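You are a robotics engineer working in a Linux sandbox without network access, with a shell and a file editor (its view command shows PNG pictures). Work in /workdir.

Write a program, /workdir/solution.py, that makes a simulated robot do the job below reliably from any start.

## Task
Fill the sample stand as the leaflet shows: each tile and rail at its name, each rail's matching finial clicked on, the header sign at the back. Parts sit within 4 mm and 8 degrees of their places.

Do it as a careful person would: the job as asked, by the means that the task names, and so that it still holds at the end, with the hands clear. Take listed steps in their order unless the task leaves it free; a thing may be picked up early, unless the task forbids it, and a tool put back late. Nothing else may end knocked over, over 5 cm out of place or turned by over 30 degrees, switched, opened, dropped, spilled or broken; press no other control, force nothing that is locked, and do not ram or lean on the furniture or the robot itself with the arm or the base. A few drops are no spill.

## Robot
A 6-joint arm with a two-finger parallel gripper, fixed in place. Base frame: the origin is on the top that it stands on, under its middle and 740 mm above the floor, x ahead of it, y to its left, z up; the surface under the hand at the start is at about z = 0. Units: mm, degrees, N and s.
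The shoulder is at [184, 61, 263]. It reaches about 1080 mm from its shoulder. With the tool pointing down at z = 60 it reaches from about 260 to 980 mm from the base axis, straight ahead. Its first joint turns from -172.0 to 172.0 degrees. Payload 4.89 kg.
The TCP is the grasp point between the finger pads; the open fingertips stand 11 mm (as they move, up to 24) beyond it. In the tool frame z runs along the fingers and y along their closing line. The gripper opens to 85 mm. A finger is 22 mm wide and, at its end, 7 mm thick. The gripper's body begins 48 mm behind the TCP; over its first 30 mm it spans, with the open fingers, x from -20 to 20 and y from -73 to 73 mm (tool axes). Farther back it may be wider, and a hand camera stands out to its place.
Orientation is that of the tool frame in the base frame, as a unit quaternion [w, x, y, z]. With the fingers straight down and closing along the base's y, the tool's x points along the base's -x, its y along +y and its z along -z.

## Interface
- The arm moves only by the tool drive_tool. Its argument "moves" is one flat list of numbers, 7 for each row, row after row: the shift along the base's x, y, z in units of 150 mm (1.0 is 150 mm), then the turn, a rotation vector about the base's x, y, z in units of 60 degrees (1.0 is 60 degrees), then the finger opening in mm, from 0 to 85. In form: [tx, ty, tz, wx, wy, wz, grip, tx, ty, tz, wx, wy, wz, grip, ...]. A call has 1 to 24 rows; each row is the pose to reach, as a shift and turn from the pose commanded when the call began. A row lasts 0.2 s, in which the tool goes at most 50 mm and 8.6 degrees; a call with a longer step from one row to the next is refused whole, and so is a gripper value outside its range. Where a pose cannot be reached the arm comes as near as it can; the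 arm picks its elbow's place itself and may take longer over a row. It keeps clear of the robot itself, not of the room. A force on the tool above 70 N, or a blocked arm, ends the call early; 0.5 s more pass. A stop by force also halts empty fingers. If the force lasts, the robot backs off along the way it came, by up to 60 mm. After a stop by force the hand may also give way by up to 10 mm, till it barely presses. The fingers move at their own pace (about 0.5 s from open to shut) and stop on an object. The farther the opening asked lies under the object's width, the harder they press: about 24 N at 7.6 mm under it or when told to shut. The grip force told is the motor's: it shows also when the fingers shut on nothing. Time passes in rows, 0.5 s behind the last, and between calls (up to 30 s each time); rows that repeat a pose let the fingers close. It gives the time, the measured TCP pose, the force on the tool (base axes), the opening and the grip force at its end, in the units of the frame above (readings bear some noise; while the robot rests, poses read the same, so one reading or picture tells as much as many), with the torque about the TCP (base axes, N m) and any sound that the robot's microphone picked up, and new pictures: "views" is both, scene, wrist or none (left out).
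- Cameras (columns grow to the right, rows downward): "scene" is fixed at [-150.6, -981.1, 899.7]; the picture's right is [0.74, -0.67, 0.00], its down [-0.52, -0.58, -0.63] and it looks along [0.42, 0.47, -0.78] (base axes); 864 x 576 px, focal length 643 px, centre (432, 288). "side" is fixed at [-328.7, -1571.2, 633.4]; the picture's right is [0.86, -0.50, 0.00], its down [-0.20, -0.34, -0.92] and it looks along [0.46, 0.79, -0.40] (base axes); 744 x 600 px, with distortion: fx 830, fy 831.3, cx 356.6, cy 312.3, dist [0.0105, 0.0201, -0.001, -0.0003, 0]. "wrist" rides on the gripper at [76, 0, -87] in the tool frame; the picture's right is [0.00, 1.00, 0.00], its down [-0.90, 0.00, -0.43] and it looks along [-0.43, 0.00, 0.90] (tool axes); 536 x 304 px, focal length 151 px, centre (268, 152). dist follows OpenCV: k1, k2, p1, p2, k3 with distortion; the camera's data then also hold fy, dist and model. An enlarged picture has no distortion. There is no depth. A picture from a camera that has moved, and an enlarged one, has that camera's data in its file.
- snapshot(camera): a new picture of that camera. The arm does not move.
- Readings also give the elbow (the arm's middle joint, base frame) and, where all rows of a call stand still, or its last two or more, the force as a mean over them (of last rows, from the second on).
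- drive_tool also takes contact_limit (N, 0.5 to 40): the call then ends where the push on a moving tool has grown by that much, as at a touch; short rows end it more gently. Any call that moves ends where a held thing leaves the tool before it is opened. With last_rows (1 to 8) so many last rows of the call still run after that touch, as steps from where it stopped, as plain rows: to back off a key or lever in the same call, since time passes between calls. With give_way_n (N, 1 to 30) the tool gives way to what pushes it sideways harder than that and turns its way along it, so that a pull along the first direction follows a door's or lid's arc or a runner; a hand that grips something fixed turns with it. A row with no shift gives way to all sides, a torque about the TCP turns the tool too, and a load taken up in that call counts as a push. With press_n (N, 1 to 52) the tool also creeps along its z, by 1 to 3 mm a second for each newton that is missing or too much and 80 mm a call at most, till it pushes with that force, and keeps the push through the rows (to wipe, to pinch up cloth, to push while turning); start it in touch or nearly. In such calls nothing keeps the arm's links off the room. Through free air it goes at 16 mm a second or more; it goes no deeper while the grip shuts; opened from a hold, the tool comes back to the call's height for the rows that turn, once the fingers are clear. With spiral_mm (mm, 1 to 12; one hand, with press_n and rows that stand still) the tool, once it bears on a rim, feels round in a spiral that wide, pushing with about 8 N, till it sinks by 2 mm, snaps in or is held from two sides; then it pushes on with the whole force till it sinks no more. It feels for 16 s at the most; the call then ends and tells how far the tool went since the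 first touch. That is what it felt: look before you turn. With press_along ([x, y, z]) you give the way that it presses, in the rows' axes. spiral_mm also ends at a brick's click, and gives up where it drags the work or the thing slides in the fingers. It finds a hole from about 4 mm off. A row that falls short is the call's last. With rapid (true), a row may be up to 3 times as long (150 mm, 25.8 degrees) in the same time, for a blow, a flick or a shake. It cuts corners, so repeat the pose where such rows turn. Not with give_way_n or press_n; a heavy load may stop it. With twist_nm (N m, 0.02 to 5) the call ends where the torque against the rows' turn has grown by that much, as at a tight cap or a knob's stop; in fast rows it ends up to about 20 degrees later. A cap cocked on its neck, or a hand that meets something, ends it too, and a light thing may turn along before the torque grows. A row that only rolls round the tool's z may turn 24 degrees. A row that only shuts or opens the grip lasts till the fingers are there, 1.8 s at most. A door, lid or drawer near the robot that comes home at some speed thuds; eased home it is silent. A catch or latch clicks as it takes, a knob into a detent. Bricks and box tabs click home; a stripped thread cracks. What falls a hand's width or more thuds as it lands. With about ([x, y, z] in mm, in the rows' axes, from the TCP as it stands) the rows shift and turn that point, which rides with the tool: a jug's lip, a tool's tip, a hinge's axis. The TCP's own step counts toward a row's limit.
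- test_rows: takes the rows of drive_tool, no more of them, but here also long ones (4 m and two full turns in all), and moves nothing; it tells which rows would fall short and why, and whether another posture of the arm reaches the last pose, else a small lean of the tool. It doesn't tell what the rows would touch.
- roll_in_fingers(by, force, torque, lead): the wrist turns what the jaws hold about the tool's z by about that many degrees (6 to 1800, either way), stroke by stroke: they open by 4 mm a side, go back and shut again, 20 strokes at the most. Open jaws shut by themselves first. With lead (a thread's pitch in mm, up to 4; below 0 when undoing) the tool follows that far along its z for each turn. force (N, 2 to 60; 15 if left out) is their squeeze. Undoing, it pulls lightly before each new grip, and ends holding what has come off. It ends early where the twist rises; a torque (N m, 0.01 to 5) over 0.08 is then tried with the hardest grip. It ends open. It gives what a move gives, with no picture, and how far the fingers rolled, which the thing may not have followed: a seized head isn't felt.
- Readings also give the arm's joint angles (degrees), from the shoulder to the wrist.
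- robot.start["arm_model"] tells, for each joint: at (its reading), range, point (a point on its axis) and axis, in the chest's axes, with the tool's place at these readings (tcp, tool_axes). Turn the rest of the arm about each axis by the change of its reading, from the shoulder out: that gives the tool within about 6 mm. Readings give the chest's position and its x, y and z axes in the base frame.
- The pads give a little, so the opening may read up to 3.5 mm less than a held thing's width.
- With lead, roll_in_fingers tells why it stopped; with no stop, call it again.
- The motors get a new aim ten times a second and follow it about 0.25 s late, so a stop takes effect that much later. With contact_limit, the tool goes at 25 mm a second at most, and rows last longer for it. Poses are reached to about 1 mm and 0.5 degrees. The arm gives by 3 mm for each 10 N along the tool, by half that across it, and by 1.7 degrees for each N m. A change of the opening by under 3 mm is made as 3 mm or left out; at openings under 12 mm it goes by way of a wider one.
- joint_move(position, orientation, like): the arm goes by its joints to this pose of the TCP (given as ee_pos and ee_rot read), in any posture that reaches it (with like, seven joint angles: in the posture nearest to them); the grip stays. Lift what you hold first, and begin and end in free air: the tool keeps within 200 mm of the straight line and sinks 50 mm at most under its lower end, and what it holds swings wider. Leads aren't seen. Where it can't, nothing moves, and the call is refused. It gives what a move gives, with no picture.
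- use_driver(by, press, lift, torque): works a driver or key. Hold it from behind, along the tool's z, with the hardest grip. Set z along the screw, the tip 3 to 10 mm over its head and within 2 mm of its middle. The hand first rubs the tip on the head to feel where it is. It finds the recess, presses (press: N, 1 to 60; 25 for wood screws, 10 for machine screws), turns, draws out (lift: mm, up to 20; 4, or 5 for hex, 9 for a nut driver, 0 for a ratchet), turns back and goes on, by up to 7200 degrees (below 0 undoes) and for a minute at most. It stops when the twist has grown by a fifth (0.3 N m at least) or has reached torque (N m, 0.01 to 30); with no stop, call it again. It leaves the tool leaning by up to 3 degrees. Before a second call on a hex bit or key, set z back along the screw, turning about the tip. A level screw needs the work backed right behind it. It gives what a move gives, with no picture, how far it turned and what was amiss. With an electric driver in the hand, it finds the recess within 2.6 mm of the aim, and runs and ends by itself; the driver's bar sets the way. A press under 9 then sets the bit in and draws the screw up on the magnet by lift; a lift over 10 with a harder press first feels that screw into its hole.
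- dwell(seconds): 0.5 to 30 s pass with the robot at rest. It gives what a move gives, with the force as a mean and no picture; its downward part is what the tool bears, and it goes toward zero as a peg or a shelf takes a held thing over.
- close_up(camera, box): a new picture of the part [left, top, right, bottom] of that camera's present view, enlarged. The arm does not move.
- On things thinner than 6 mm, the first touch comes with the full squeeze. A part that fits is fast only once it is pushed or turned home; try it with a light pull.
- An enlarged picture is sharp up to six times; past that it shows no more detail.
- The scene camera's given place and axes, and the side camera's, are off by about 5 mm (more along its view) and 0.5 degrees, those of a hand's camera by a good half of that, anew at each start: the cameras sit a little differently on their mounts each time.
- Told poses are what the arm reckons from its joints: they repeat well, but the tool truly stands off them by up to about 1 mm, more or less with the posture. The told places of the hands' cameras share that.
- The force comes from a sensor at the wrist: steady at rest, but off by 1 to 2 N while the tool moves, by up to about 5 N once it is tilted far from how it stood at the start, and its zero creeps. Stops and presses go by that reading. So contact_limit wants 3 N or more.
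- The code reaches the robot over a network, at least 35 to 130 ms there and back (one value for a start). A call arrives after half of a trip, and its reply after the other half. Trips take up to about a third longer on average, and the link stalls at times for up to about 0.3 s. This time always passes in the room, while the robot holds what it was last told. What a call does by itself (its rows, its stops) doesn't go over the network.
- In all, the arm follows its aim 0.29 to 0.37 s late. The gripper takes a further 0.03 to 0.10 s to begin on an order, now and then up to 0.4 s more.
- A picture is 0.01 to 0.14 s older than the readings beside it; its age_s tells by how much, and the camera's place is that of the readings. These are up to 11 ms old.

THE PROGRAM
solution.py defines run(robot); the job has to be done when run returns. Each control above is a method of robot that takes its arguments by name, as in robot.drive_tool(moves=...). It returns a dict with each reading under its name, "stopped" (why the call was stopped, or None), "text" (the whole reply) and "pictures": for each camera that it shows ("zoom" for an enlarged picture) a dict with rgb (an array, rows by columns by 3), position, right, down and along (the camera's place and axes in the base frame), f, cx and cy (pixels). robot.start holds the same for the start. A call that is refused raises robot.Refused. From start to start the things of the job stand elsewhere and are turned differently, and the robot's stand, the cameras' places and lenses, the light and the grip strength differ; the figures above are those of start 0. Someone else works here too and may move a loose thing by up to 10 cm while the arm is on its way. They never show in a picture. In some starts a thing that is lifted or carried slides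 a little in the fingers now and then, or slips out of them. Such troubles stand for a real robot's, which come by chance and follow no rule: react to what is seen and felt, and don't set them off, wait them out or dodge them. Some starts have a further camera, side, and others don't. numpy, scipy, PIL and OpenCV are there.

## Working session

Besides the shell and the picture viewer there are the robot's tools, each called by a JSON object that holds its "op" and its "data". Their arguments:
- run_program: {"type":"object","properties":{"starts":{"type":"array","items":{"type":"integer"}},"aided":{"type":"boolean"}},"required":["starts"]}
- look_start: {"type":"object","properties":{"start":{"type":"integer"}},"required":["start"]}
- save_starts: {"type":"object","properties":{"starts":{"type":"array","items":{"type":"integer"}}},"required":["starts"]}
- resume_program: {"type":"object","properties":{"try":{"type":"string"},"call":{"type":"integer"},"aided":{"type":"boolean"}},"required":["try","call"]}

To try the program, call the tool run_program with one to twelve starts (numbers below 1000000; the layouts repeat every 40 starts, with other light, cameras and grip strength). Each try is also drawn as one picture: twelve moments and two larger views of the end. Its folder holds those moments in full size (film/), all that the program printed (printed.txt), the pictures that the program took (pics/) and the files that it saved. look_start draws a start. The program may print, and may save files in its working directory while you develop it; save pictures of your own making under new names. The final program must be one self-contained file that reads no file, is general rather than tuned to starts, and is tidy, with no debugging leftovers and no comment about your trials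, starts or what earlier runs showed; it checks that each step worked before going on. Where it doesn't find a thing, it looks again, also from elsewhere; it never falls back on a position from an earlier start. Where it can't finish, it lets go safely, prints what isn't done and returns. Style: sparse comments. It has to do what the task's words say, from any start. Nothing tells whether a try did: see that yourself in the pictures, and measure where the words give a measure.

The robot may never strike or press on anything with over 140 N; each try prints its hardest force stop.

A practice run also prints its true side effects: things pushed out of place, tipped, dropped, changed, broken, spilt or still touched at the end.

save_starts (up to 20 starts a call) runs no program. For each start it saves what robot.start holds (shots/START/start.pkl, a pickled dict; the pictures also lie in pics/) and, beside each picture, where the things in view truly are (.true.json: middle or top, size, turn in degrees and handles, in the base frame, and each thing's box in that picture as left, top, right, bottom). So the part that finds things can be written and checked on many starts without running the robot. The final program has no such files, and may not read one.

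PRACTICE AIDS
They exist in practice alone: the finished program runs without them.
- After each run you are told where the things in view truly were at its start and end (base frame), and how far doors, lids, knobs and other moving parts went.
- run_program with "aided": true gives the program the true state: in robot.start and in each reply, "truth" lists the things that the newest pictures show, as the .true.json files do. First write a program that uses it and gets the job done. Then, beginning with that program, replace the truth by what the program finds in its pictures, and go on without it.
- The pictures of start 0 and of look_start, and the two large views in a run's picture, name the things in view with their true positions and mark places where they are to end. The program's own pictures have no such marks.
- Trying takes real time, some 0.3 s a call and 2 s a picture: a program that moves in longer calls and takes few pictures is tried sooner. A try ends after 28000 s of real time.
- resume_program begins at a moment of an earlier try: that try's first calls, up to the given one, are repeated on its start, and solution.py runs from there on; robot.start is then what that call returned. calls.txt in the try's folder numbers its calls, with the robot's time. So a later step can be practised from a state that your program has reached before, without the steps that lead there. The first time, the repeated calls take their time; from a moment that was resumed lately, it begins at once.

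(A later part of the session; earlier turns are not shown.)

```bash
cd /workdir; ls; ls src dev runs; wc -l src/*; cat src/a_geometry.py
```

```text
dev
pics
runs
shots
solution.py
src
start0
dev:
base.py
base2.py
e1.py
e2.py
e3.py
e4.py
m2.py
measure.py
t_spot.py
util.py

runs:
003_start0
004_start6
005_start6
006_start6
007_start6
008_start34

src:
a_geometry.py
b_vision.py
  335 src/a_geometry.py
  200 src/b_vision.py
  535 total
"""Fill the sample stand: header sign, tiles, rails, then finials, in the leaflet's order.

Things are found by fitting their edges in the pictures. Poses are 4 x 4 matrices; mm, degrees, N.
"""
import itertools

import cv2
import numpy as np
from scipy.optimize import linear_sum_assignment
from scipy.spatial.transform import Rotation

UP = np.array([0., 0., 1.])


class Trouble(Exception):
    """A step did not work."""


# ---------------------------------------------------------------- poses

def frame(place=(0, 0, 0), turn=(0, 0, 0)):
    pose = np.eye(4)
    pose[:3, :3] = Rotation.from_rotvec(turn, degrees=True).as_matrix()
    pose[:3, 3] = place
    return pose


def flat(x, y, yaw, z=0):
    return frame((x, y, z), (0, 0, yaw))


def hand(place, heading, lean=0):
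    """Tool pose: fingers down, camera behind them as seen along heading, tips leaned forward."""
    return frame(place, (0, 0, heading)) @ frame(turn=(0, 180 - lean, 0))


def inv(pose):
    return np.linalg.inv(pose)


def apply(pose, points):
    return np.asarray(points, float) @ pose[:3, :3].T + pose[:3, 3]


def raised(pose, height):
    return frame((0, 0, height)) @ pose


def backed(pose, distance):
    return pose @ frame((0, 0, -distance))


def turn_of(pose):
    return Rotation.from_matrix(pose[:3, :3]).as_rotvec(degrees=True)


def yaw_of(pose):
    return np.degrees(np.arctan2(pose[1, 0], pose[0, 0]))


def wrap(angle):
    return (angle + 180) % 360 - 180


def norm(v):
    return np.linalg.norm(v, axis=-1)


def unit(v):
    return v / np.maximum(norm(v), 1e-9)[..., None]


def angle(a, b):
    return np.degrees(np.arccos(np.clip(unit(a) @ unit(b), -1, 1)))


def swing(a, b):
    """The least turn that takes direction a to direction b."""
    return unit(np.cross(a, b)) * angle(a, b)


def grid(*axes):
    return np.stack(np.meshgrid(*axes, indexing='ij'), -1).reshape(-1, len(axes)).astype(float)


# ---------------------------------------------------------------- shapes

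def line(a, b, step=5.):
    """Edge samples: rows of point and tangent."""
    a, b = np.array(a, float), np.array(b, float)
    count = max(3, int(norm(b - a) / step))
    share = (np.arange(count)[:, None] + 1) / (count + 1)
    return np.hstack([a + share * (b - a), np.tile(unit(b - a), (count, 1))])


def rectangle(x0, x1, y0, y1, z, step=5.):
    corners = [(x0, y0, z), (x1, y0, z), (x1, y1, z), (x0, y1, z)]
    return np.vstack([line(corners[i - 1], corners[i], step) for i in range(4)])


def circle(centre, radius, count=24, axis=UP):
    a = unit(np.cross(axis, [1, 0, 0] if abs(axis[0]) < .8 else [0, 1, 0]))
    b = np.cross(axis, a)
    t = np.linspace(0, 2 * np.pi, count, endpoint=False)[:, None]
    return np.hstack([centre + radius * (np.cos(t) * a + np.sin(t) * b), np.cos(t) * b - np.sin(t) * a])


def box(x0, x1, y0, y1, z0, z1, rounding=0):
    """A solid: middle, half sizes, and a radius that is added all round."""
    return [(x0 + x1) / 2, (y0 + y1) / 2, (z0 + z1) / 2,
            abs(x1 - x0) / 2, abs(y1 - y0) / 2, abs(z1 - z0) / 2, rounding]


def shaded(points, eye, solids):
    """Which points the solids hide from the eye."""
    half = solids[:, 3:6] + .85 * solids[:, 6:] - .3
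    ray = eye - points
    ray = np.where(abs(ray) < 1e-6, 1e-6, ray)[:, None]
    offset = solids[:, :3] - points[:, None]
    a, b = (offset - half) / ray, (offset + half) / ray
    enter, leave = np.minimum(a, b).max(2), np.maximum(a, b).min(2)
    return ((leave > np.maximum(enter, 0)) & (enter < 1)).any(1)


def gap(points, solids):
    """Each point's distance from the solids; below 0 inside."""
    out = abs(points[:, None] - solids[:, :3]) - solids[:, 3:6]
    return (norm(np.maximum(out, 0)) + np.minimum(out.max(2), 0) - solids[:, 6]).min(1)


def patch(colour, xs, ys, z):
    points = grid(xs, ys, [z])
    return np.hstack([points, np.tile(colour, (len(points), 1))])


WOOD, PAPER, TABLE = (200, 150, 80), (205, 200, 190), (140, 140, 135)
FOAM, FELT = (82, 80, 88), (55, 80, 60)


def table_round(x, y):
    xs, ys = np.linspace(-x, x, 8), np.linspace(-y, y, 6)
    return [patch(TABLE, xs, [-y - 16, y + 16], 0), patch(TABLE, [-x - 14, x + 14], ys, 0)]


class Block:
    """Boxes with fixed edges, and coloured patches to spot them by."""

    def __init__(self, solids, lines=(), patches=()):
        self.solids = np.array(solids, float)
        self.lines = np.vstack(lines) if lines else np.zeros((0, 6))
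        self.patches = np.vstack(patches) if patches else None
        self.middle = np.zeros(3)

    def edges(self, eye):
        return self.lines[~shaded(self.lines[:, :3], eye, self.solids)]


class Plate:
    """A tile or the sign: x across, y through, z up from the middle of its foot."""

    def __init__(self, width, thickness, height, corner, bevel):
        self.width, self.thickness, self.height, self.bevel = width, thickness, height, bevel
        self.middle = np.array([0, 0, height / 2])
        self.solids = np.array([box(-width / 2, width / 2, -thickness / 2, thickness / 2, 0, height)])
        self.core = grid(np.linspace(-.4, .4, 6) * width, [0], np.linspace(.1, .9, 7) * height)
        a, b = width / 2 - corner, height / 2 - corner
        centres = np.array([(a, 0, b), (-a, 0, b), (-a, 0, -b), (a, 0, -b)]) + self.middle
        rim = []
        for i, centre in enumerate(centres):
            for t in np.radians(90 * i + np.array([15, 45, 75, 90])):
                out = np.array([np.cos(t), 0, np.sin(t)])
                rim.append([*centre, *out])
            rim += [[*p[:3], *out] for p in line(centre, centres[(i + 1) % 4], 3.5)]
        rim = np.array(rim)
        self.corner, self.centres = corner, centres
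        self.out = rim[:, 3:]
        self.rim = rim[:, :3] + (corner - bevel) * self.out

    def edges(self, eye):
        """The outline: where the line of sight grazes the rounded borders of the two faces."""
        found = []
        across = np.array([0., 1., 0.])
        for side in (-1, 1):
            spine = self.rim + side * (self.thickness / 2 - self.bevel) * across
            sight = eye - spine
            wall, face = (sight * self.out).sum(1), side * sight[:, 1]
            grazed = (wall > self.bevel) != (face > self.bevel)
            bulge = unit(abs(face)[:, None] * self.out + side * abs(wall)[:, None] * across)
            found.append(np.hstack([spine + self.bevel * bulge, np.cross(self.out, across)])[grazed])
        for centre, sign in itertools.product(self.centres, (-1, 1)):
            sight = (eye - centre)[[0, 2]]
            t = np.arctan2(sight[1], sight[0]) + sign * np.arccos(min(1, self.corner / norm(sight)))
            out = np.array([np.cos(t), 0, np.sin(t)])
            if (out * (centre - self.middle) >= 0).all():
                reach = (self.thickness / 2 - self.bevel) * across
                found.append(line(centre + self.corner * out - reach, centre + self.corner * out + reach, 1))
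        return np.vstack(found)


class Turned:
    """A rail or finial: drums (radius, from z, to z) and perhaps a ball (radius, z) on one axis."""

    def __init__(self, drums, ball, solids):
        self.drums, self.ball, self.solids = drums, ball, np.array(solids, float)
        self.height = ball[0] + ball[1] if ball else drums[-1][2]
        self.thickness = 2 * (ball or drums[0])[0]
        self.middle = np.array([0, 0, ball[1] if ball else drums[0][2] / 2])
        if ball:
            self.core = self.middle + grid(*[np.linspace(-6, 6, 4)] * 3)
        else:
            self.core = grid([-4, 4], [-4, 4], np.linspace(5, 75, 10))

    def inside(self, points):
        radius, z = norm(points[..., :2]), points[..., 2]
        within = norm(points - self.middle) < self.ball[0] - .15 if self.ball else np.zeros(z.shape, bool)
        for r, z0, z1 in self.drums:
            within |= (radius < r - .15) & (z > z0 + .15) & (z < z1 - .15)
        return within

    def edges(self, eye):
        found = []
        for r, z0, z1 in self.drums:
            found += [circle((0, 0, z), r, int(8 + 2 * r)) for z in (z0, z1)]
            if z1 - z0 > 5 and norm(eye[:2]) > r:
                for sign in (-1, 1):
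                    t = np.arctan2(eye[1], eye[0]) + sign * np.arccos(r / norm(eye[:2]))
                    x, y = r * np.cos(t), r * np.sin(t)
                    found.append(line((x, y, z0), (x, y, z1), 3))
        if self.ball:
            r, sight = self.ball[0], eye - self.middle
            sine = r / norm(sight)
            found.append(circle(self.middle + unit(sight) * r * sine, r * np.sqrt(1 - sine ** 2), 48, unit(sight)))
        found = np.vstack(found)
        steps = np.array([0, 1, 2, 3.5, 5, 7, 10, 13, 17, 21, 26])[:, None, None]
        return found[~self.inside(found[:, :3] + steps * unit(eye - found[:, :3])).any(0)]


TILE = Plate(54, 8, 72, 7, 1.2)
SIGN = Plate(180, 5, 75, 8, .8)
RAIL = Turned([(10, 0, 80), (4, 80, 89.3)], None,
              [box(0, 0, 0, 0, 10, 70, 10), box(-8, 8, -8, 8, 0, 80), box(0, 0, 0, 0, 80, 86, 4)])
FINIAL = Turned([(12, 0, 3.2)], (13.5, 18.5), [box(0, 0, 0, 0, 18.5, 18.5, 13.5), box(-9, 9, -9, 9, 2, 2, 2)])

# Sockets: where a part's foot rests, in its holder's frame (x along, y to the back), and their depth.
SIGN_SEAT = (-55, 60, 74)
TILE_SEATS = [(x, y, z) for y, z in ((4, 34), (-51, 10)) for x in (15, -55, -125)]
RAIL_SEATS = [(115, y, 10) for y in (54, 0, -54)]
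SIGN_BERTH = (0, 100, 11)
TILE_BERTHS = [(x, y, 11) for x in (-48, 48) for y in (-75, -15, 45)]
RAIL_BERTHS = [(x, 50, 11) for x in (-55, 0, 55)]
DEPTH = {SIGN: 16, TILE: 16, RAIL: 24, FINIAL: 10}

STAND = Block(
    [box(-165, 55, -85, -30, 0, 26), box(-165, 55, -30, 25, 0, 50),
     box(-165, 55, 25, 85, 0, 90), box(55, 165, -85, 85, 0, 34)],
    [line((-165, -85, 26), (55, -85, 26), 8), line((-165, -85, 26), (-165, -30, 26)),
     line((-165, -30, 50), (55, -30, 50), 8), line((-165, -30, 50), (-165, 25, 50)),
     line((55, -30, 50), (55, 25, 50)), rectangle(-165, 55, 25, 85, 90, 8),
     line((55, -85, 34), (165, -85, 34)), line((165, -85, 34), (165, 85, 34)),
     line((55, 85, 34), (165, 85, 34)), rectangle(-145.6, 35.6, 56.9, 63.1, 90)]
    + [rectangle(x - 27.6, x + 27.6, y - 4.6, y + 4.6, z + 16) for x, y, z in TILE_SEATS]
    + [circle((x, y, 34), 10.4) for x, y, _ in RAIL_SEATS],
    [patch(WOOD, np.linspace(-155, 45, 7), [36, 76], 90), patch(WOOD, [136, 156], np.linspace(-75, 75, 6), 34),
     patch(WOOD, [75, 100], [-76, -27, 27], 34), patch(PAPER, np.linspace(-150, 40, 8), [-72], 26),
     patch(PAPER, np.linspace(-150, 40, 8), [-17], 50), patch(WOOD, np.linspace(-150, 40, 5), [-38], 26)]
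    + table_round(165, 85))

TILE_BOARD = Block(
    [box(-110, 110, -130, 130, 0, 9), box(-100, 100, -100, 120, 0, 27)],
    [rectangle(-109.7, 109.7, -129.7, 129.7, 8, 8), rectangle(-100, 100, -100, 120, 27, 8)],
    [patch(FOAM, [-92, 0, 92], np.linspace(-90, 110, 7), 27), patch(FOAM, [-48, 48], [-92, -45, 15, 75], 27),
     patch(FELT, np.linspace(-95, 95, 12), [-116], 9)] + table_round(110, 130))

RAIL_BOARD = Block(
    [box(-95, 95, -95, 95, 0, 9), box(-85, 85, 20, 80, 0, 29)],
    [rectangle(-94.7, 94.7, -94.7, 94.7, 8, 7), rectangle(-85, 85, 20, 80, 29)]
    + [circle((x, y, 29), 11, 16) for x, y, _ in RAIL_BERTHS],
    [patch(FELT, np.linspace(-80, 80, 6), [-80, -50, -20, 5], 9),
     patch(FOAM, [-77, -28, 28, 77], [29, 50, 71], 29)] + table_round(95, 95))

# The leaflet's frame lies at the middle of its lower edge; the sheet leans back from there.
SHEET = frame(turn=(63, 0, 0))
LEAFLET = Block(
    [box(-210, 210, .51 * z, 193, 0, z + 15) for z in range(0, 265, 15)], (),
    [np.hstack([apply(SHEET, p[:, :3]), p[:, 3:]]) for p in (
        patch(PAPER, np.linspace(-195, 195, 9), [15, 140, 282], 0), patch(PAPER, [-198, 198], [50, 100, 190, 240], 0),
        patch(TABLE, np.linspace(-195, 195, 9), [315], 0), patch(TABLE, [-228, 228], np.linspace(20, 280, 7), 0))]
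    + [patch(TABLE, np.linspace(-195, 195, 9), [-14], 0)])

ARM_AXIS = np.array([60., 0.])
ROBOT = Block([box(-110, 160, -205, 140, 62, 102), box(60, 60, 0, 0, 160, 280, 70),
               box(-85, -85, -160, -160, 100, 900, 40), box(-70, 100, -110, 80, 0, 62)])


def fingertip(opening):
    """How far the fingertips stand beyond the TCP."""
    return np.sqrt(57.5 ** 2 - (opening / 2 - 5.5) ** 2) - 33.3


def gripper(opening):
    """The hand's solids in the tool frame; the camera comes last."""
    h, tip = opening / 2, fingertip(opening)
    solids = []
    for s in (-1, 1):
        solids += [box(-11, 11, s * h, s * (h + 7.5), tip - 38, tip),
                   box(-8, 8, s * (h + 7), s * (h + 14), tip - 38, tip - 6),
                   box(-17, 17, s * (h + 1), s * (h + 22), tip - 50, tip - 37),
                   box(-17, 17, s * (h + 1), s * (h + 33), tip - 60, tip - 44),
                   box(-18, 18, s * (.6 * h + 1), s * (.6 * h + 47), tip - 73, tip - 58),
                   box(-20, 20, s * 4, s * (63 + .25 * h), -98, tip - 71)]
    return np.array(solids + [box(-20, 20, -30, 30, -80, -50), box(-40, 40, -42, 42, -200, -72),
                              box(-52, 52, -52, 52, -300, -200), box(-62, -30, -20, 20, -122, -74),
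                              box(40, 96, -16, 16, -125, -82)])


def skin(solids):
    """Points on the solids' faces, closest together on the small ones."""
    points = []
    for solid in solids:
        half = solid[3:6] + solid[6]
        step = np.clip(np.sort(half)[1] / 1.6, 5, 22)
        lattice = grid(*[np.linspace(-1, 1, int(np.ceil(2 * h / step)) + 1) for h in half])
        points.append(solid[:3] + half * lattice[abs(lattice).max(1) == 1])
    return np.vstack(points)


class Thing:
    def __init__(self, name, shape, pose=None):
        self.name, self.shape, self.pose = name, shape, pose

    @property
    def middle(self):
        return apply(self.pose, self.shape.middle)
```

```bash
cd /workdir; cat src/b_vision.py; cat dev/t_spot.py; cat dev/base.py dev/base2.py
```

```text
# ---------------------------------------------------------------- vision

class View:
    """A picture and the camera that took it. mount holds that camera's calibrated correction."""

    def __init__(self, picture, told, mount, tool, opening):
        self.told, self.mount, self.tool, self.opening = told, mount, tool, opening
        self.f, self.centre = picture['f'], np.array([picture['cx'], picture['cy']]) - .5
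        self.rgb = cv2.GaussianBlur(np.asarray(picture['rgb'], np.float32), (0, 0), .7)
        self.size = np.array(self.rgb.shape[1::-1])

    @property
    def pose(self):
        return self.told @ self.mount.pose

    @property
    def eye(self):
        return self.pose[:3, 3]

    def project(self, points):
        local = apply(inv(self.pose), points)
        return self.centre + self.f * local[..., :2] / np.maximum(local[..., 2:], 1e-3)

    def within(self, pixels, margin=3):
        return ((pixels > margin) & (pixels < self.size - 1 - margin)).all(-1)

    def sample(self, pixels, image=None):
        image = self.rgb if image is None else image
        where = np.clip(pixels, -9, 9999).astype(np.float32).reshape(-1, 2)
        count = len(where)
        where = np.vstack([where, np.zeros((1024 - count % 1024, 2), np.float32)]).reshape(-1, 1024, 2)
        values = cv2.remap(image, where, None, cv2.INTER_LINEAR, borderMode=cv2.BORDER_REPLICATE)
        return values.reshape(where.size // 2, -1)[:count].reshape(*pixels.shape[:-1], -1)

    def sees(self, points, others=()):
        seen = self.within(self.project(points), 4)
        hand_solids = gripper(self.opening)
        if norm(self.eye - self.tool[:3, 3]) < 150:
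            hand_solids = hand_solids[:-1]
        for pose, solids in [(self.tool, hand_solids)] + [(t.pose, t.shape.solids) for t in others]:
            back = inv(pose)
            seen[seen] = ~shaded(apply(back, points[seen]), apply(back, self.eye), solids)
        return seen


class Trace:
    """A thing's expected edges in one view, with the picture's contrast across each of them."""

    def __init__(self, shape, pose, view, others=()):
        edges = shape.edges(apply(inv(pose), view.eye))
        points, tangents = apply(pose, edges[:, :3]), edges[:, 3:] @ pose[:3, :3].T
        keep = view.sees(points, others) & (norm(np.cross(tangents, unit(points - view.eye))) > .15)
        self.view, self.points, tangents = view, points[keep], tangents[keep]
        self.pixels = view.project(self.points)
        self.along = unit(view.project(self.points + .1 * tangents) - self.pixels)
        self.across = self.along[:, ::-1] * [1, -1]
        moved = [view.project(self.points + .1 * axis) - self.pixels for axis in np.eye(3)]
        self.rate = np.stack([(m * self.across).sum(1) * 10 for m in moved], 1)
        self.scale = norm(self.rate)

    def jacobian(self, axes):
        """Pixels across the edge for each mm and degree that the points move about the frame axes."""
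        lever = np.radians(np.cross(self.points - axes[:3, 3], self.rate))
        return np.hstack([self.rate @ axes[:3, :3], lever @ axes[:3, :3]])

    def contrast(self, reach):
        """Offsets in half pixels up to reach, and the strength of an edge (0 to 1) at each."""
        offsets = np.arange(-2 * reach - 1, 2 * reach + 2) / 2
        lines = self.pixels[:, None] + offsets[:, None] * self.across[:, None]
        colours = sum(self.view.sample(lines + k * self.along[:, None]) for k in (-2, -.7, .7, 2)) / 4
        slope = norm(colours[:, 2:] - colours[:, :-2]) / (colours.mean((1, 2))[:, None] + 30)
        return offsets[1:-1], slope / (slope + .08)

    def nearest(self, width):
        """Each edge's offset to the likeliest contrast peak within about width pixels, and its strength."""
        offsets, strength = self.contrast(int(2 * np.max(width, initial=1)) + 2)
        left, middle, right = strength[:, :-2], strength[:, 1:-1], strength[:, 2:]
        peaks = middle * (middle >= left) * (middle > right)
        best = np.argmax(peaks * np.exp(-.5 * (offsets[1:-1] / width[:, None]) ** 2), 1)
        rows = np.arange(len(best))
        a, b, c = left[rows, best], middle[rows, best], right[rows, best]
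        shift = np.clip((a - c) / np.minimum(a - 2 * b + c, -1e-6) / 4, -.25, .25)
        return offsets[1:-1][best] + shift, peaks[rows, best]

    def hits(self):
        tolerance = np.maximum(.7, .3 * self.scale)
        offset, strength = self.nearest(1.5 * tolerance)
        return (abs(offset) < tolerance) & (strength > .25)


def support(shape, pose, views, others=()):
    """The share of the expected edges that the pictures show."""
    hits = np.concatenate([Trace(shape, pose, view, others).hits() for view in views])
    return hits.sum() / (len(hits) + 4)


def best_jump(traces, jacobians, spread, random):
    """The change of pose, within about twice spread, that lays most edges on contrast."""
    jacobian = np.vstack(jacobians) * spread
    reach = int(min(2.5 * norm(jacobian).max() + 4, 70))
    strength = np.vstack([trace.contrast(reach)[1] for trace in traces]).astype(np.float32)
    strength -= cv2.blur(strength, (25, 1))
    rows = np.arange(len(strength))[::1 + len(strength) // 400]
    best, typical = np.zeros(len(spread)), np.median(norm(jacobian))
    for size in (1, .4, .15, .06):
        soft = cv2.GaussianBlur(strength, (0, 0), max(.5, .35 * size * typical), sigmaY=.01)
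        trials = best + size * random.normal(size=(2500, len(spread)))
        trials[0] = best
        cells = np.clip(np.rint(2 * (trials @ jacobian[rows].T + reach)), 0, 4 * reach).astype(int)
        best = trials[np.argmax(soft[rows, cells].mean(1) - .002 * (trials ** 2).sum(1))]
    return best * spread


def fit(thing, views, spread, others=(), axes=None, mount_spread=None, jumps=1):
    """Move the thing's pose onto the pictures' edges, and return its support.

    spread is the doubt in mm and degrees about axes (default: its own axes at its middle).
    With mount_spread the camera's mount is calibrated along with it.
    """
    others = [other for other in others if other is not thing]
    axes = thing.pose @ frame(thing.shape.middle) if axes is None else axes
    mount = views[0].mount
    first_pose, first_mount = thing.pose, mount.pose
    spread = np.maximum(np.r_[spread, np.zeros(6) if mount_spread is None else mount_spread], 1e-4)
    change, random = np.zeros(12), np.random.default_rng(0)
    for width in [None] * jumps + [3, 2, 1.4, 1, 1]:
        traces = [t for t in (Trace(thing.shape, thing.pose, view, others) for view in views) if len(t.points)]
        if sum(len(trace.points) for trace in traces) < 12:
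            return 0.
        jacobians = [np.hstack([t.jacobian(axes @ frame(change[:3])), -t.jacobian(t.view.pose)]) for t in traces]
        if width is None:
            change += best_jump(traces, jacobians, spread / (3 if change.any() else 1), random)
        else:
            normal, pull = np.diag(spread ** -2), -change / spread ** 2
            for trace, jacobian in zip(traces, jacobians):
                noise = np.hypot(.35, .12 * trace.scale)
                offset, strength = trace.nearest(2 * width * noise)
                weight = strength / (2 * noise) ** 2 / (1 + (offset / (width * noise)) ** 2) ** 1.5
                normal += jacobian.T @ (weight[:, None] * jacobian)
                pull += jacobian.T @ (weight * offset)
            change += np.linalg.solve(normal, pull)
        thing.pose = axes @ frame(change[:3], change[3:6]) @ inv(axes) @ first_pose
        if mount_spread is not None:
            mount.pose = first_mount @ frame(change[6:9], change[9:])
    return support(thing.shape, thing.pose, views, others)


def tones(rgb):
    """Brightness and two hues, on a log scale so that a colour cast only shifts them."""
    r, g, b = np.moveaxis(np.log(np.asarray(rgb, np.float32) + 8), -1, 0)
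    return np.stack([(r + g + b) / 5, 2 * (r - g), 1.5 * (g - b)], -1)


def likeness(shape, places, view, blur):
    """How well the view's colours correlate with the shape's patches at each place (x, y, yaw)."""
    scale = view.f / norm(view.eye - [*places[:, :2].mean(0), 0])
    image = cv2.GaussianBlur(tones(view.rgb), (0, 0), max(.5, blur * scale))
    wanted = tones(shape.patches[:, 3:])
    wanted -= wanted.mean(0)
    scores = np.zeros(len(places))
    for yaw in np.unique(places[:, 2]):
        rows = np.flatnonzero(places[:, 2] == yaw)
        points = apply(flat(0, 0, yaw), shape.patches[:, :3]) + places[rows, None] * [1, 1, 0]
        pixels = view.project(points)
        seen = view.within(pixels)[..., None]
        found = view.sample(pixels, image)
        found = (found - (found * seen).sum(1, keepdims=True) / (seen.sum(1, keepdims=True) + 1e-6)) * seen
        energy = (found ** 2).sum((1, 2)) + .02 * len(wanted)
        scores[rows] = (found * wanted).sum((1, 2)) / np.sqrt(energy * (wanted ** 2).sum())
    return scores


def peaks(places, scores, count, apart):
    """The best places that differ by more than apart in some coordinate."""
    found, scores = [], scores.copy()
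    while len(found) < count and scores.max(initial=-9) > -9:
        best = np.argmax(scores)
        found.append((places[best], scores[best]))
        offset = places - places[best]
        offset[:, 2] = wrap(offset[:, 2])
        scores[(abs(offset) <= apart).all(1)] = -9
    return found


def spot(shape, views, centre, radius, count):
    """The likeliest poses of a block within radius of centre, with their scores."""
    def score(places, blur):
        return sum(np.maximum(likeness(shape, places, view, blur), 0) ** 2 for view in views)

    steps = np.arange(-radius, radius + 1, 16)
    places = grid(centre[0] + steps, centre[1] + steps, np.arange(0, 360, 10))
    places = places[norm(places[:, :2] - centre) <= radius]
    found = []
    for place, _ in peaks(places, score(places, 6), count + 2, (50, 50, 30)):
        near = place + grid(np.arange(-20, 21, 4), np.arange(-20, 21, 4), np.arange(-10, 11, 2))
        scores = score(near, 3)
        found.append((flat(*near[np.argmax(scores)]), scores.max()))
    return sorted(found, key=lambda item: -item[1])[:count]


import sys,pickle,json,glob,time
exec(open('/workdir/src/a_geometry.py').read()+open('/workdir/src/b_vision.py').read())
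def mk(s,n):
    c=s['pictures'][n]; T=np.eye(4); T[:3,:3]=Rotation.from_matrix(np.array([c['right'],c['down'],c['along']]).T).as_matrix(); T[:3,3]=c['position']
    tool=np.eye(4); tool[:3,:3]=Rotation.from_quat(s['ee_rot'],scalar_first=True).as_matrix(); tool[:3,3]=s['ee_pos']
    return View(c,T,Thing('m',None,np.eye(4)),tool,85)
def truth(i):
    T={}
    for f in glob.glob(f'/workdir/shots/{i}/pics/*.true.json'):
        for t in json.load(open(f))['things']: T[t['name']]=t
    P={}
    g=lambda n:flat(*T[n]['centre'][:2],T[n]['yaw'])
    P['stand']=g('sample stand'); P['tb']=g('header sign')@flat(0,-100,0); P['rb']=g('brass rail sample')@flat(0,-50,0)
    if 'stand leaflet' in T: P['leaf']=g('stand leaflet')@flat(0,-96.5,0)
    return P,T
if __name__=='__main__':
  for i in map(int,sys.argv[1:]):
    s=pickle.load(open(f'/workdir/shots/{i}/start.pkl','rb')); V=[mk(s,'scene'),mk(s,'wrist')]; P,_=truth(i)
    t=time.time(); out=f'{i:2d} '
    for n,sh in(('stand',STAND),('tb',TILE_BOARD),('rb',RAIL_BOARD),('leaf',LEAFLET)):
        r=spot(sh,V,np.array([300,0.]),850,3) if n=='stand' else spot(sh,V,c,550,3)
        if n=='stand': c=r[0][0][:2,3]
        ref=P.get(n,P['rb']@flat(0,140,0))
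        out+=f'| {n} '+' '.join(f"{sc:.2f}({norm((p-ref)[:2,3]):.0f},{wrap(yaw_of(p)-yaw_of(ref)):.0f})" for p,sc in r)
    print(out,f'{time.time()-t:.0f}s',flush=True)
import numpy as np, cv2, pickle
from scipy.spatial.transform import Rotation as Rot

def down(head, lean=0.0, side=0.0):
    R = Rot.from_euler('z', head, degrees=True) * Rot.from_euler('y', 180 - lean, degrees=True) * Rot.from_euler('x', side, degrees=True)
    return R.as_matrix()

class Arm:
    def __init__(s, robot):
        s.robot = robot; s.take(robot.start); s.grip = min(85., s.r['opening']); s.log=[]
    def take(s, r):
        s.r = r; s.p = np.array(r['ee_pos'], float)
        s.R = Rot.from_quat(r['ee_rot'], scalar_first=True).as_matrix()
        return r
    def rows(s, p, R, step=40., turn=7.):
        d = np.asarray(p, float) - s.p; w = Rot.from_matrix(R @ s.R.T).as_rotvec(degrees=True)
        n = int(max(1, np.ceil(np.linalg.norm(d) / step), np.ceil(np.linalg.norm(w) / turn)))
        return [[*(d * k / n / 150), *(w * k / n / 60), s.grip] for k in range(1, n + 1)]
    def move(s, p, R=None, grip=None, step=40., turn=7., hold=1, **kw):
        R = s.R if R is None else R
        if grip is not None: s.grip = grip
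        while True:
            rows = s.rows(p, R, step, turn); last = len(rows) + hold <= 24
            rows = (rows + rows[-1:] * hold)[:24]
            r = s.take(s.robot.drive_tool(moves=[float(v) for q in rows for v in q], **kw))
            if last or r['stopped']: return r
    def err(s, p, R):
        return np.round(np.asarray(p) - s.p, 2), np.round(Rot.from_matrix(R @ s.R.T).as_rotvec(degrees=True), 2)
    def zoom(s, pt, k, cam='wrist'):
        if cam == 'wrist':
            q = s.R.T @ (np.asarray(pt, float) - s.p) - [76, 0, -87]
            z = q @ [-.431, 0, .902]; u = 268 + 151.3 * q[1] / z; v = 152 + 151.3 * (q @ [-.902, 0, -.431]) / z; W, H = 536, 304
        else:
            c = s.robot.start['pictures'][cam]; q = np.asarray(pt, float) - c['position']; z = q @ c['along']
            u = c['cx'] + c['f'] * (q @ c['right']) / z; v = c['cy'] + c['f'] * (q @ c['down']) / z; H, W = c['rgb'].shape[:2]
        w, h = W / k / 2, H / k / 2
        u = np.clip(u, w, W - w); v = np.clip(v, h, H - h)
        r = s.robot.close_up(camera=cam, box=[float(x) for x in (u - w, v - h, u + w, v + h)])
        pic = r['pictures']['zoom']; pic.update(p=s.p.copy(), R=s.R.copy(), cam=cam)
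        s.log.append(pic)
        return pic
    def snap(s, cam='wrist'):
        r = s.robot.snapshot(camera=cam)
        pic = r['pictures'][cam]; pic.update(p=s.p.copy(), R=s.R.copy(), cam=cam)
        s.log.append(pic)
        return pic
    def aim(s, pt, dist, R):
        c = np.asarray(pt, float) - dist * (R @ [-.431, 0, .902])
        return c - R @ [76, 0, -87]
class Arm2(Arm):
    def __init__(s, robot):
        super().__init__(robot); s.cp = s.p.copy(); s.cR = s.R.copy()
    def show(s, tag):
        r = s.r
        print(tag, 't', r['clock'], r['ee_pos'], 'err', (s.p - s.cp).round(1), 'F', r['force'], 'M', r['moment'], 'o', r['opening'], r['finger_force'], r['stopped'], {k: v for k, v in r.items() if k not in KNOWN})
    def go(s, p=None, R=None, grip=None, step=40., turn=7., hold=1, tag=None, **kw):
        p = s.cp if p is None else np.array(p, float); R = s.cR if R is None else R
        if grip is not None: s.grip = grip
        d = p - s.cp; w = Rot.from_matrix(R @ s.cR.T).as_rotvec(degrees=True)
        n = int(max(1, np.ceil(np.linalg.norm(d) / step), np.ceil(np.linalg.norm(w) / turn)))
        if n + hold > 24:
            s.go(s.cp + d / 2, Rot.from_rotvec(w / 2, degrees=True).as_matrix() @ s.cR, None, step, turn, 0, **kw)
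            return s.go(p, R, None, step, turn, hold, tag, **kw)
        rows = [[*(d * min(k, n) / n / 150), *(w * min(k, n) / n / 60), s.grip] for k in range(1, n + hold + 1)]
        r = s.take(s.robot.drive_tool(moves=[float(v) for q in rows for v in q], **kw))
        s.cp, s.cR = p, R
        if tag: s.show(tag)
        if r['stopped'] or 'press_n' in kw:
            s.cp = s.p.copy()
        return r
KNOWN = {'stopped','text','clock','ee_pos','ee_rot','force','moment','opening','finger_force','joint angles','elbow','chest position','chest axes','truth','pictures',"joints allow a turn about the tool's z of"}
def at(o, u, v, z):
    a = np.radians(o[2]); return np.array([o[0] + u*np.cos(a) - v*np.sin(a), o[1] + u*np.sin(a) + v*np.cos(a), z])
```

```bash
cd /workdir; cat dev/e4.py | head -120; ls dev; ls runs/006_start6 runs/006_start6/pics | head -80; cat shots/6/pics/*scene*.true.json | head -c 2500
```

```text
import re
def run(robot):
    a = Arm2(robot)
    a.go([330,-250,260],down(-40))
    out=[]
    for az in (-100,-90,-75,-60,-45,-30,0,30,45,60,90):
        line=f'{az:5d}: '
        for lean in (0,-15,-30,-45):
            R=down(az,lean); w=Rot.from_matrix(R@a.cR.T).as_rotvec(degrees=True)/60
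            e=np.array([np.cos(np.radians(az)),np.sin(np.radians(az)),0])
            mid=(az-40)/2; m=np.array([np.cos(np.radians(mid)),np.sin(np.radians(mid)),0])*450+[0,0,260]
            rows=[[*((m-a.cp)/150),*(w/2),44],[*((e*420+[0,0,200]-a.cp)/150),*w,44]]
            rs=list(range(380,160,-10))
            rows+=[[*((e*r+[0,0,32]-a.cp)/150),*w,44] for r in rs]
            t=robot.test_rows(moves=[float(v) for q in rows for v in q])['text']
            k=re.search(r'row (\d+)',t)
            line+=f" {lean}:{rs[int(k.group(1))-3] if k else 'ok'}"
            if az in(-45,): print(t[:200])
        print(line)
    a.go([330,-150,420],down(150-180)); a.go(R=down(-120)); a.go([300,-100,420],down(-180,0)); a.snap()
    print(a.r['joint angles'])
    pickle.dump(a.log, open('log.pkl','wb'))
base.py
base2.py
e1.py
e2.py
e3.py
e4.py
m2.py
measure.py
t_spot.py
util.py
runs/006_start6:
calls.txt
film
film.png
log.pkl
pics
printed.txt
solution.py

runs/006_start6/pics:
000_scene.json
000_scene.png
000_side.json
000_side.png
000_wrist.json
000_wrist.png
005_zoom.json
005_zoom.png
011_zoom.json
011_zoom.png
015_zoom.json
015_zoom.png
016_zoom.json
016_zoom.png
019_zoom.json
019_zoom.png
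027_zoom.json
027_zoom.png
033_zoom.json
033_zoom.png
037_zoom.json
037_zoom.png
038_zoom.json
038_zoom.png
042_zoom.json
042_zoom.png
049_zoom.json
049_zoom.png
055_zoom.json
055_zoom.png
059_zoom.json
059_zoom.png
060_zoom.json
060_zoom.png
064_zoom.json
064_zoom.png
071_zoom.json
071_zoom.png
077_zoom.json
077_zoom.png
081_zoom.json
081_zoom.png
082_zoom.json
082_zoom.png
085_zoom.json
085_zoom.png
093_zoom.json
093_zoom.png
099_zoom.json
099_zoom.png
103_zoom.json
103_zoom.png
104_zoom.json
104_zoom.png
107_zoom.json
107_zoom.png
114_zoom.json
114_zoom.png
120_zoom.json
120_zoom.png
124_zoom.json
124_zoom.png
125_zoom.json
125_zoom.png
131_zoom.json
131_zoom.png
138_zoom.json
138_zoom.png
144_zoom.json
144_zoom.png
{"time_s": 0.0, "things": [{"name": "sample stand", "centre": [520.0, -300.0, 45.0], "size": [330.0, 170.0, 90.0], "yaw": -180.0, "tilt": 0, "foot_top_z": [0.0, 90.0], "box": [335, 244, 534, 430]}, {"name": "blue enamel tile", "centre": [770.0, -328.0, 47.0], "size": [54.0, 8.0, 72.0], "yaw": -177.0, "tilt": 0, "foot_top_z": [11.0, 83.0], "box": [312, 393, 343, 438]}, {"name": "red enamel tile", "centre": [869.0, -383.0, 47.0], "size": [54.0, 8.0, 72.0], "yaw": -177.0, "tilt": 0, "foot_top_z": [11.0, 83.0], "box": [235, 421, 272, 467]}, {"name": "cream enamel tile", "centre": [767.0, -268.0, 47.0], "size": [54.0, 8.0, 72.0], "yaw": -177.0, "tilt": 0, "foot_top_z": [11.0, 83.0], "box": [344, 414, 373, 459]}, {"name": "green enamel tile", "centre": [863.0, -264.0, 47.0], "size": [54.0, 8.0, 72.0], "yaw": -177.0, "tilt": 0, "foot_top_z": [11.0, 83.0], "box": [299, 466, 333, 513]}, {"name": "black enamel tile", "centre": [773.0, -388.0, 47.0], "size": [54.0, 8.0, 72.0], "yaw": -177.0, "tilt": 0, "foot_top_z": [11.0, 83.0], "box": [281, 374, 313, 418]}, {"name":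 "yellow enamel tile", "centre": [866.0, -323.0, 47.0], "size": [54.0, 8.0, 72.0], "yaw": -177.0, "tilt": 0, "foot_top_z": [11.0, 83.0], "box": [266, 443, 301, 490]}, {"name": "header sign", "centre": [823.0, -441.0, 49.0], "size": [180.0, 5.0, 75.0], "yaw": -177.0, "tilt": 0, "foot_top_z": [11.0, 86.0], "box": [200, 349, 293, 454]}, {"name": "brass rail sample", "centre": [230.0, -370.0, 56.0], "size": [20.0, 20.0, 90.0], "yaw": -180.0, "tilt": 0, "foot_top_z": [11.0, 101.0], "box": [495, 183, 508, 215]}, {"name": "copper rail sample", "centre": [175.0, -370.0, 56.0], "size": [20.0, 20.0, 90.0], "yaw": -180.0, "tilt": 0, "foot_top_z": [11.0, 101.0], "box": [510, 167, 523, 199]}, {"name": "nickel rail sample", "centre": [285.0, -370.0, 56.0], "size": [20.0, 20.0, 90.0], "yaw": -180.0, "tilt": 0, "foot_top_z": [11.0, 101.0], "box": [479, 199, 492, 231]}, {"name": "brass finial", "centre": [175.0, -275.0, 25.0], "size": [27.0, 27.0, 32.0], "yaw": 0.0, "tilt": 0, "foot_top_z": [9.0, 41.0], "box": [548, 209, 562, 227]}, {"name": "copper finial", "centre": [302.0, -236.0, 25.0], "size": [27.0, 27.0, 32.0], "yaw": 0.0, "tilt": 0, "foot_top_z": [9.0, 41.0], "box": [531, 257, 546, 276]}, {"name": "nickel finial", "centre": [297.0, -179.0, 16.0], "size": [27.0, 27.0, 32.0], "yaw": 121.0, "tilt": 0, "foot_top_z": [0.0, 32.0], "box": [558, 273, 574, 292]}, {"name": "stand leaflet", "centre": [250.0, -575.0, 133.0],
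```

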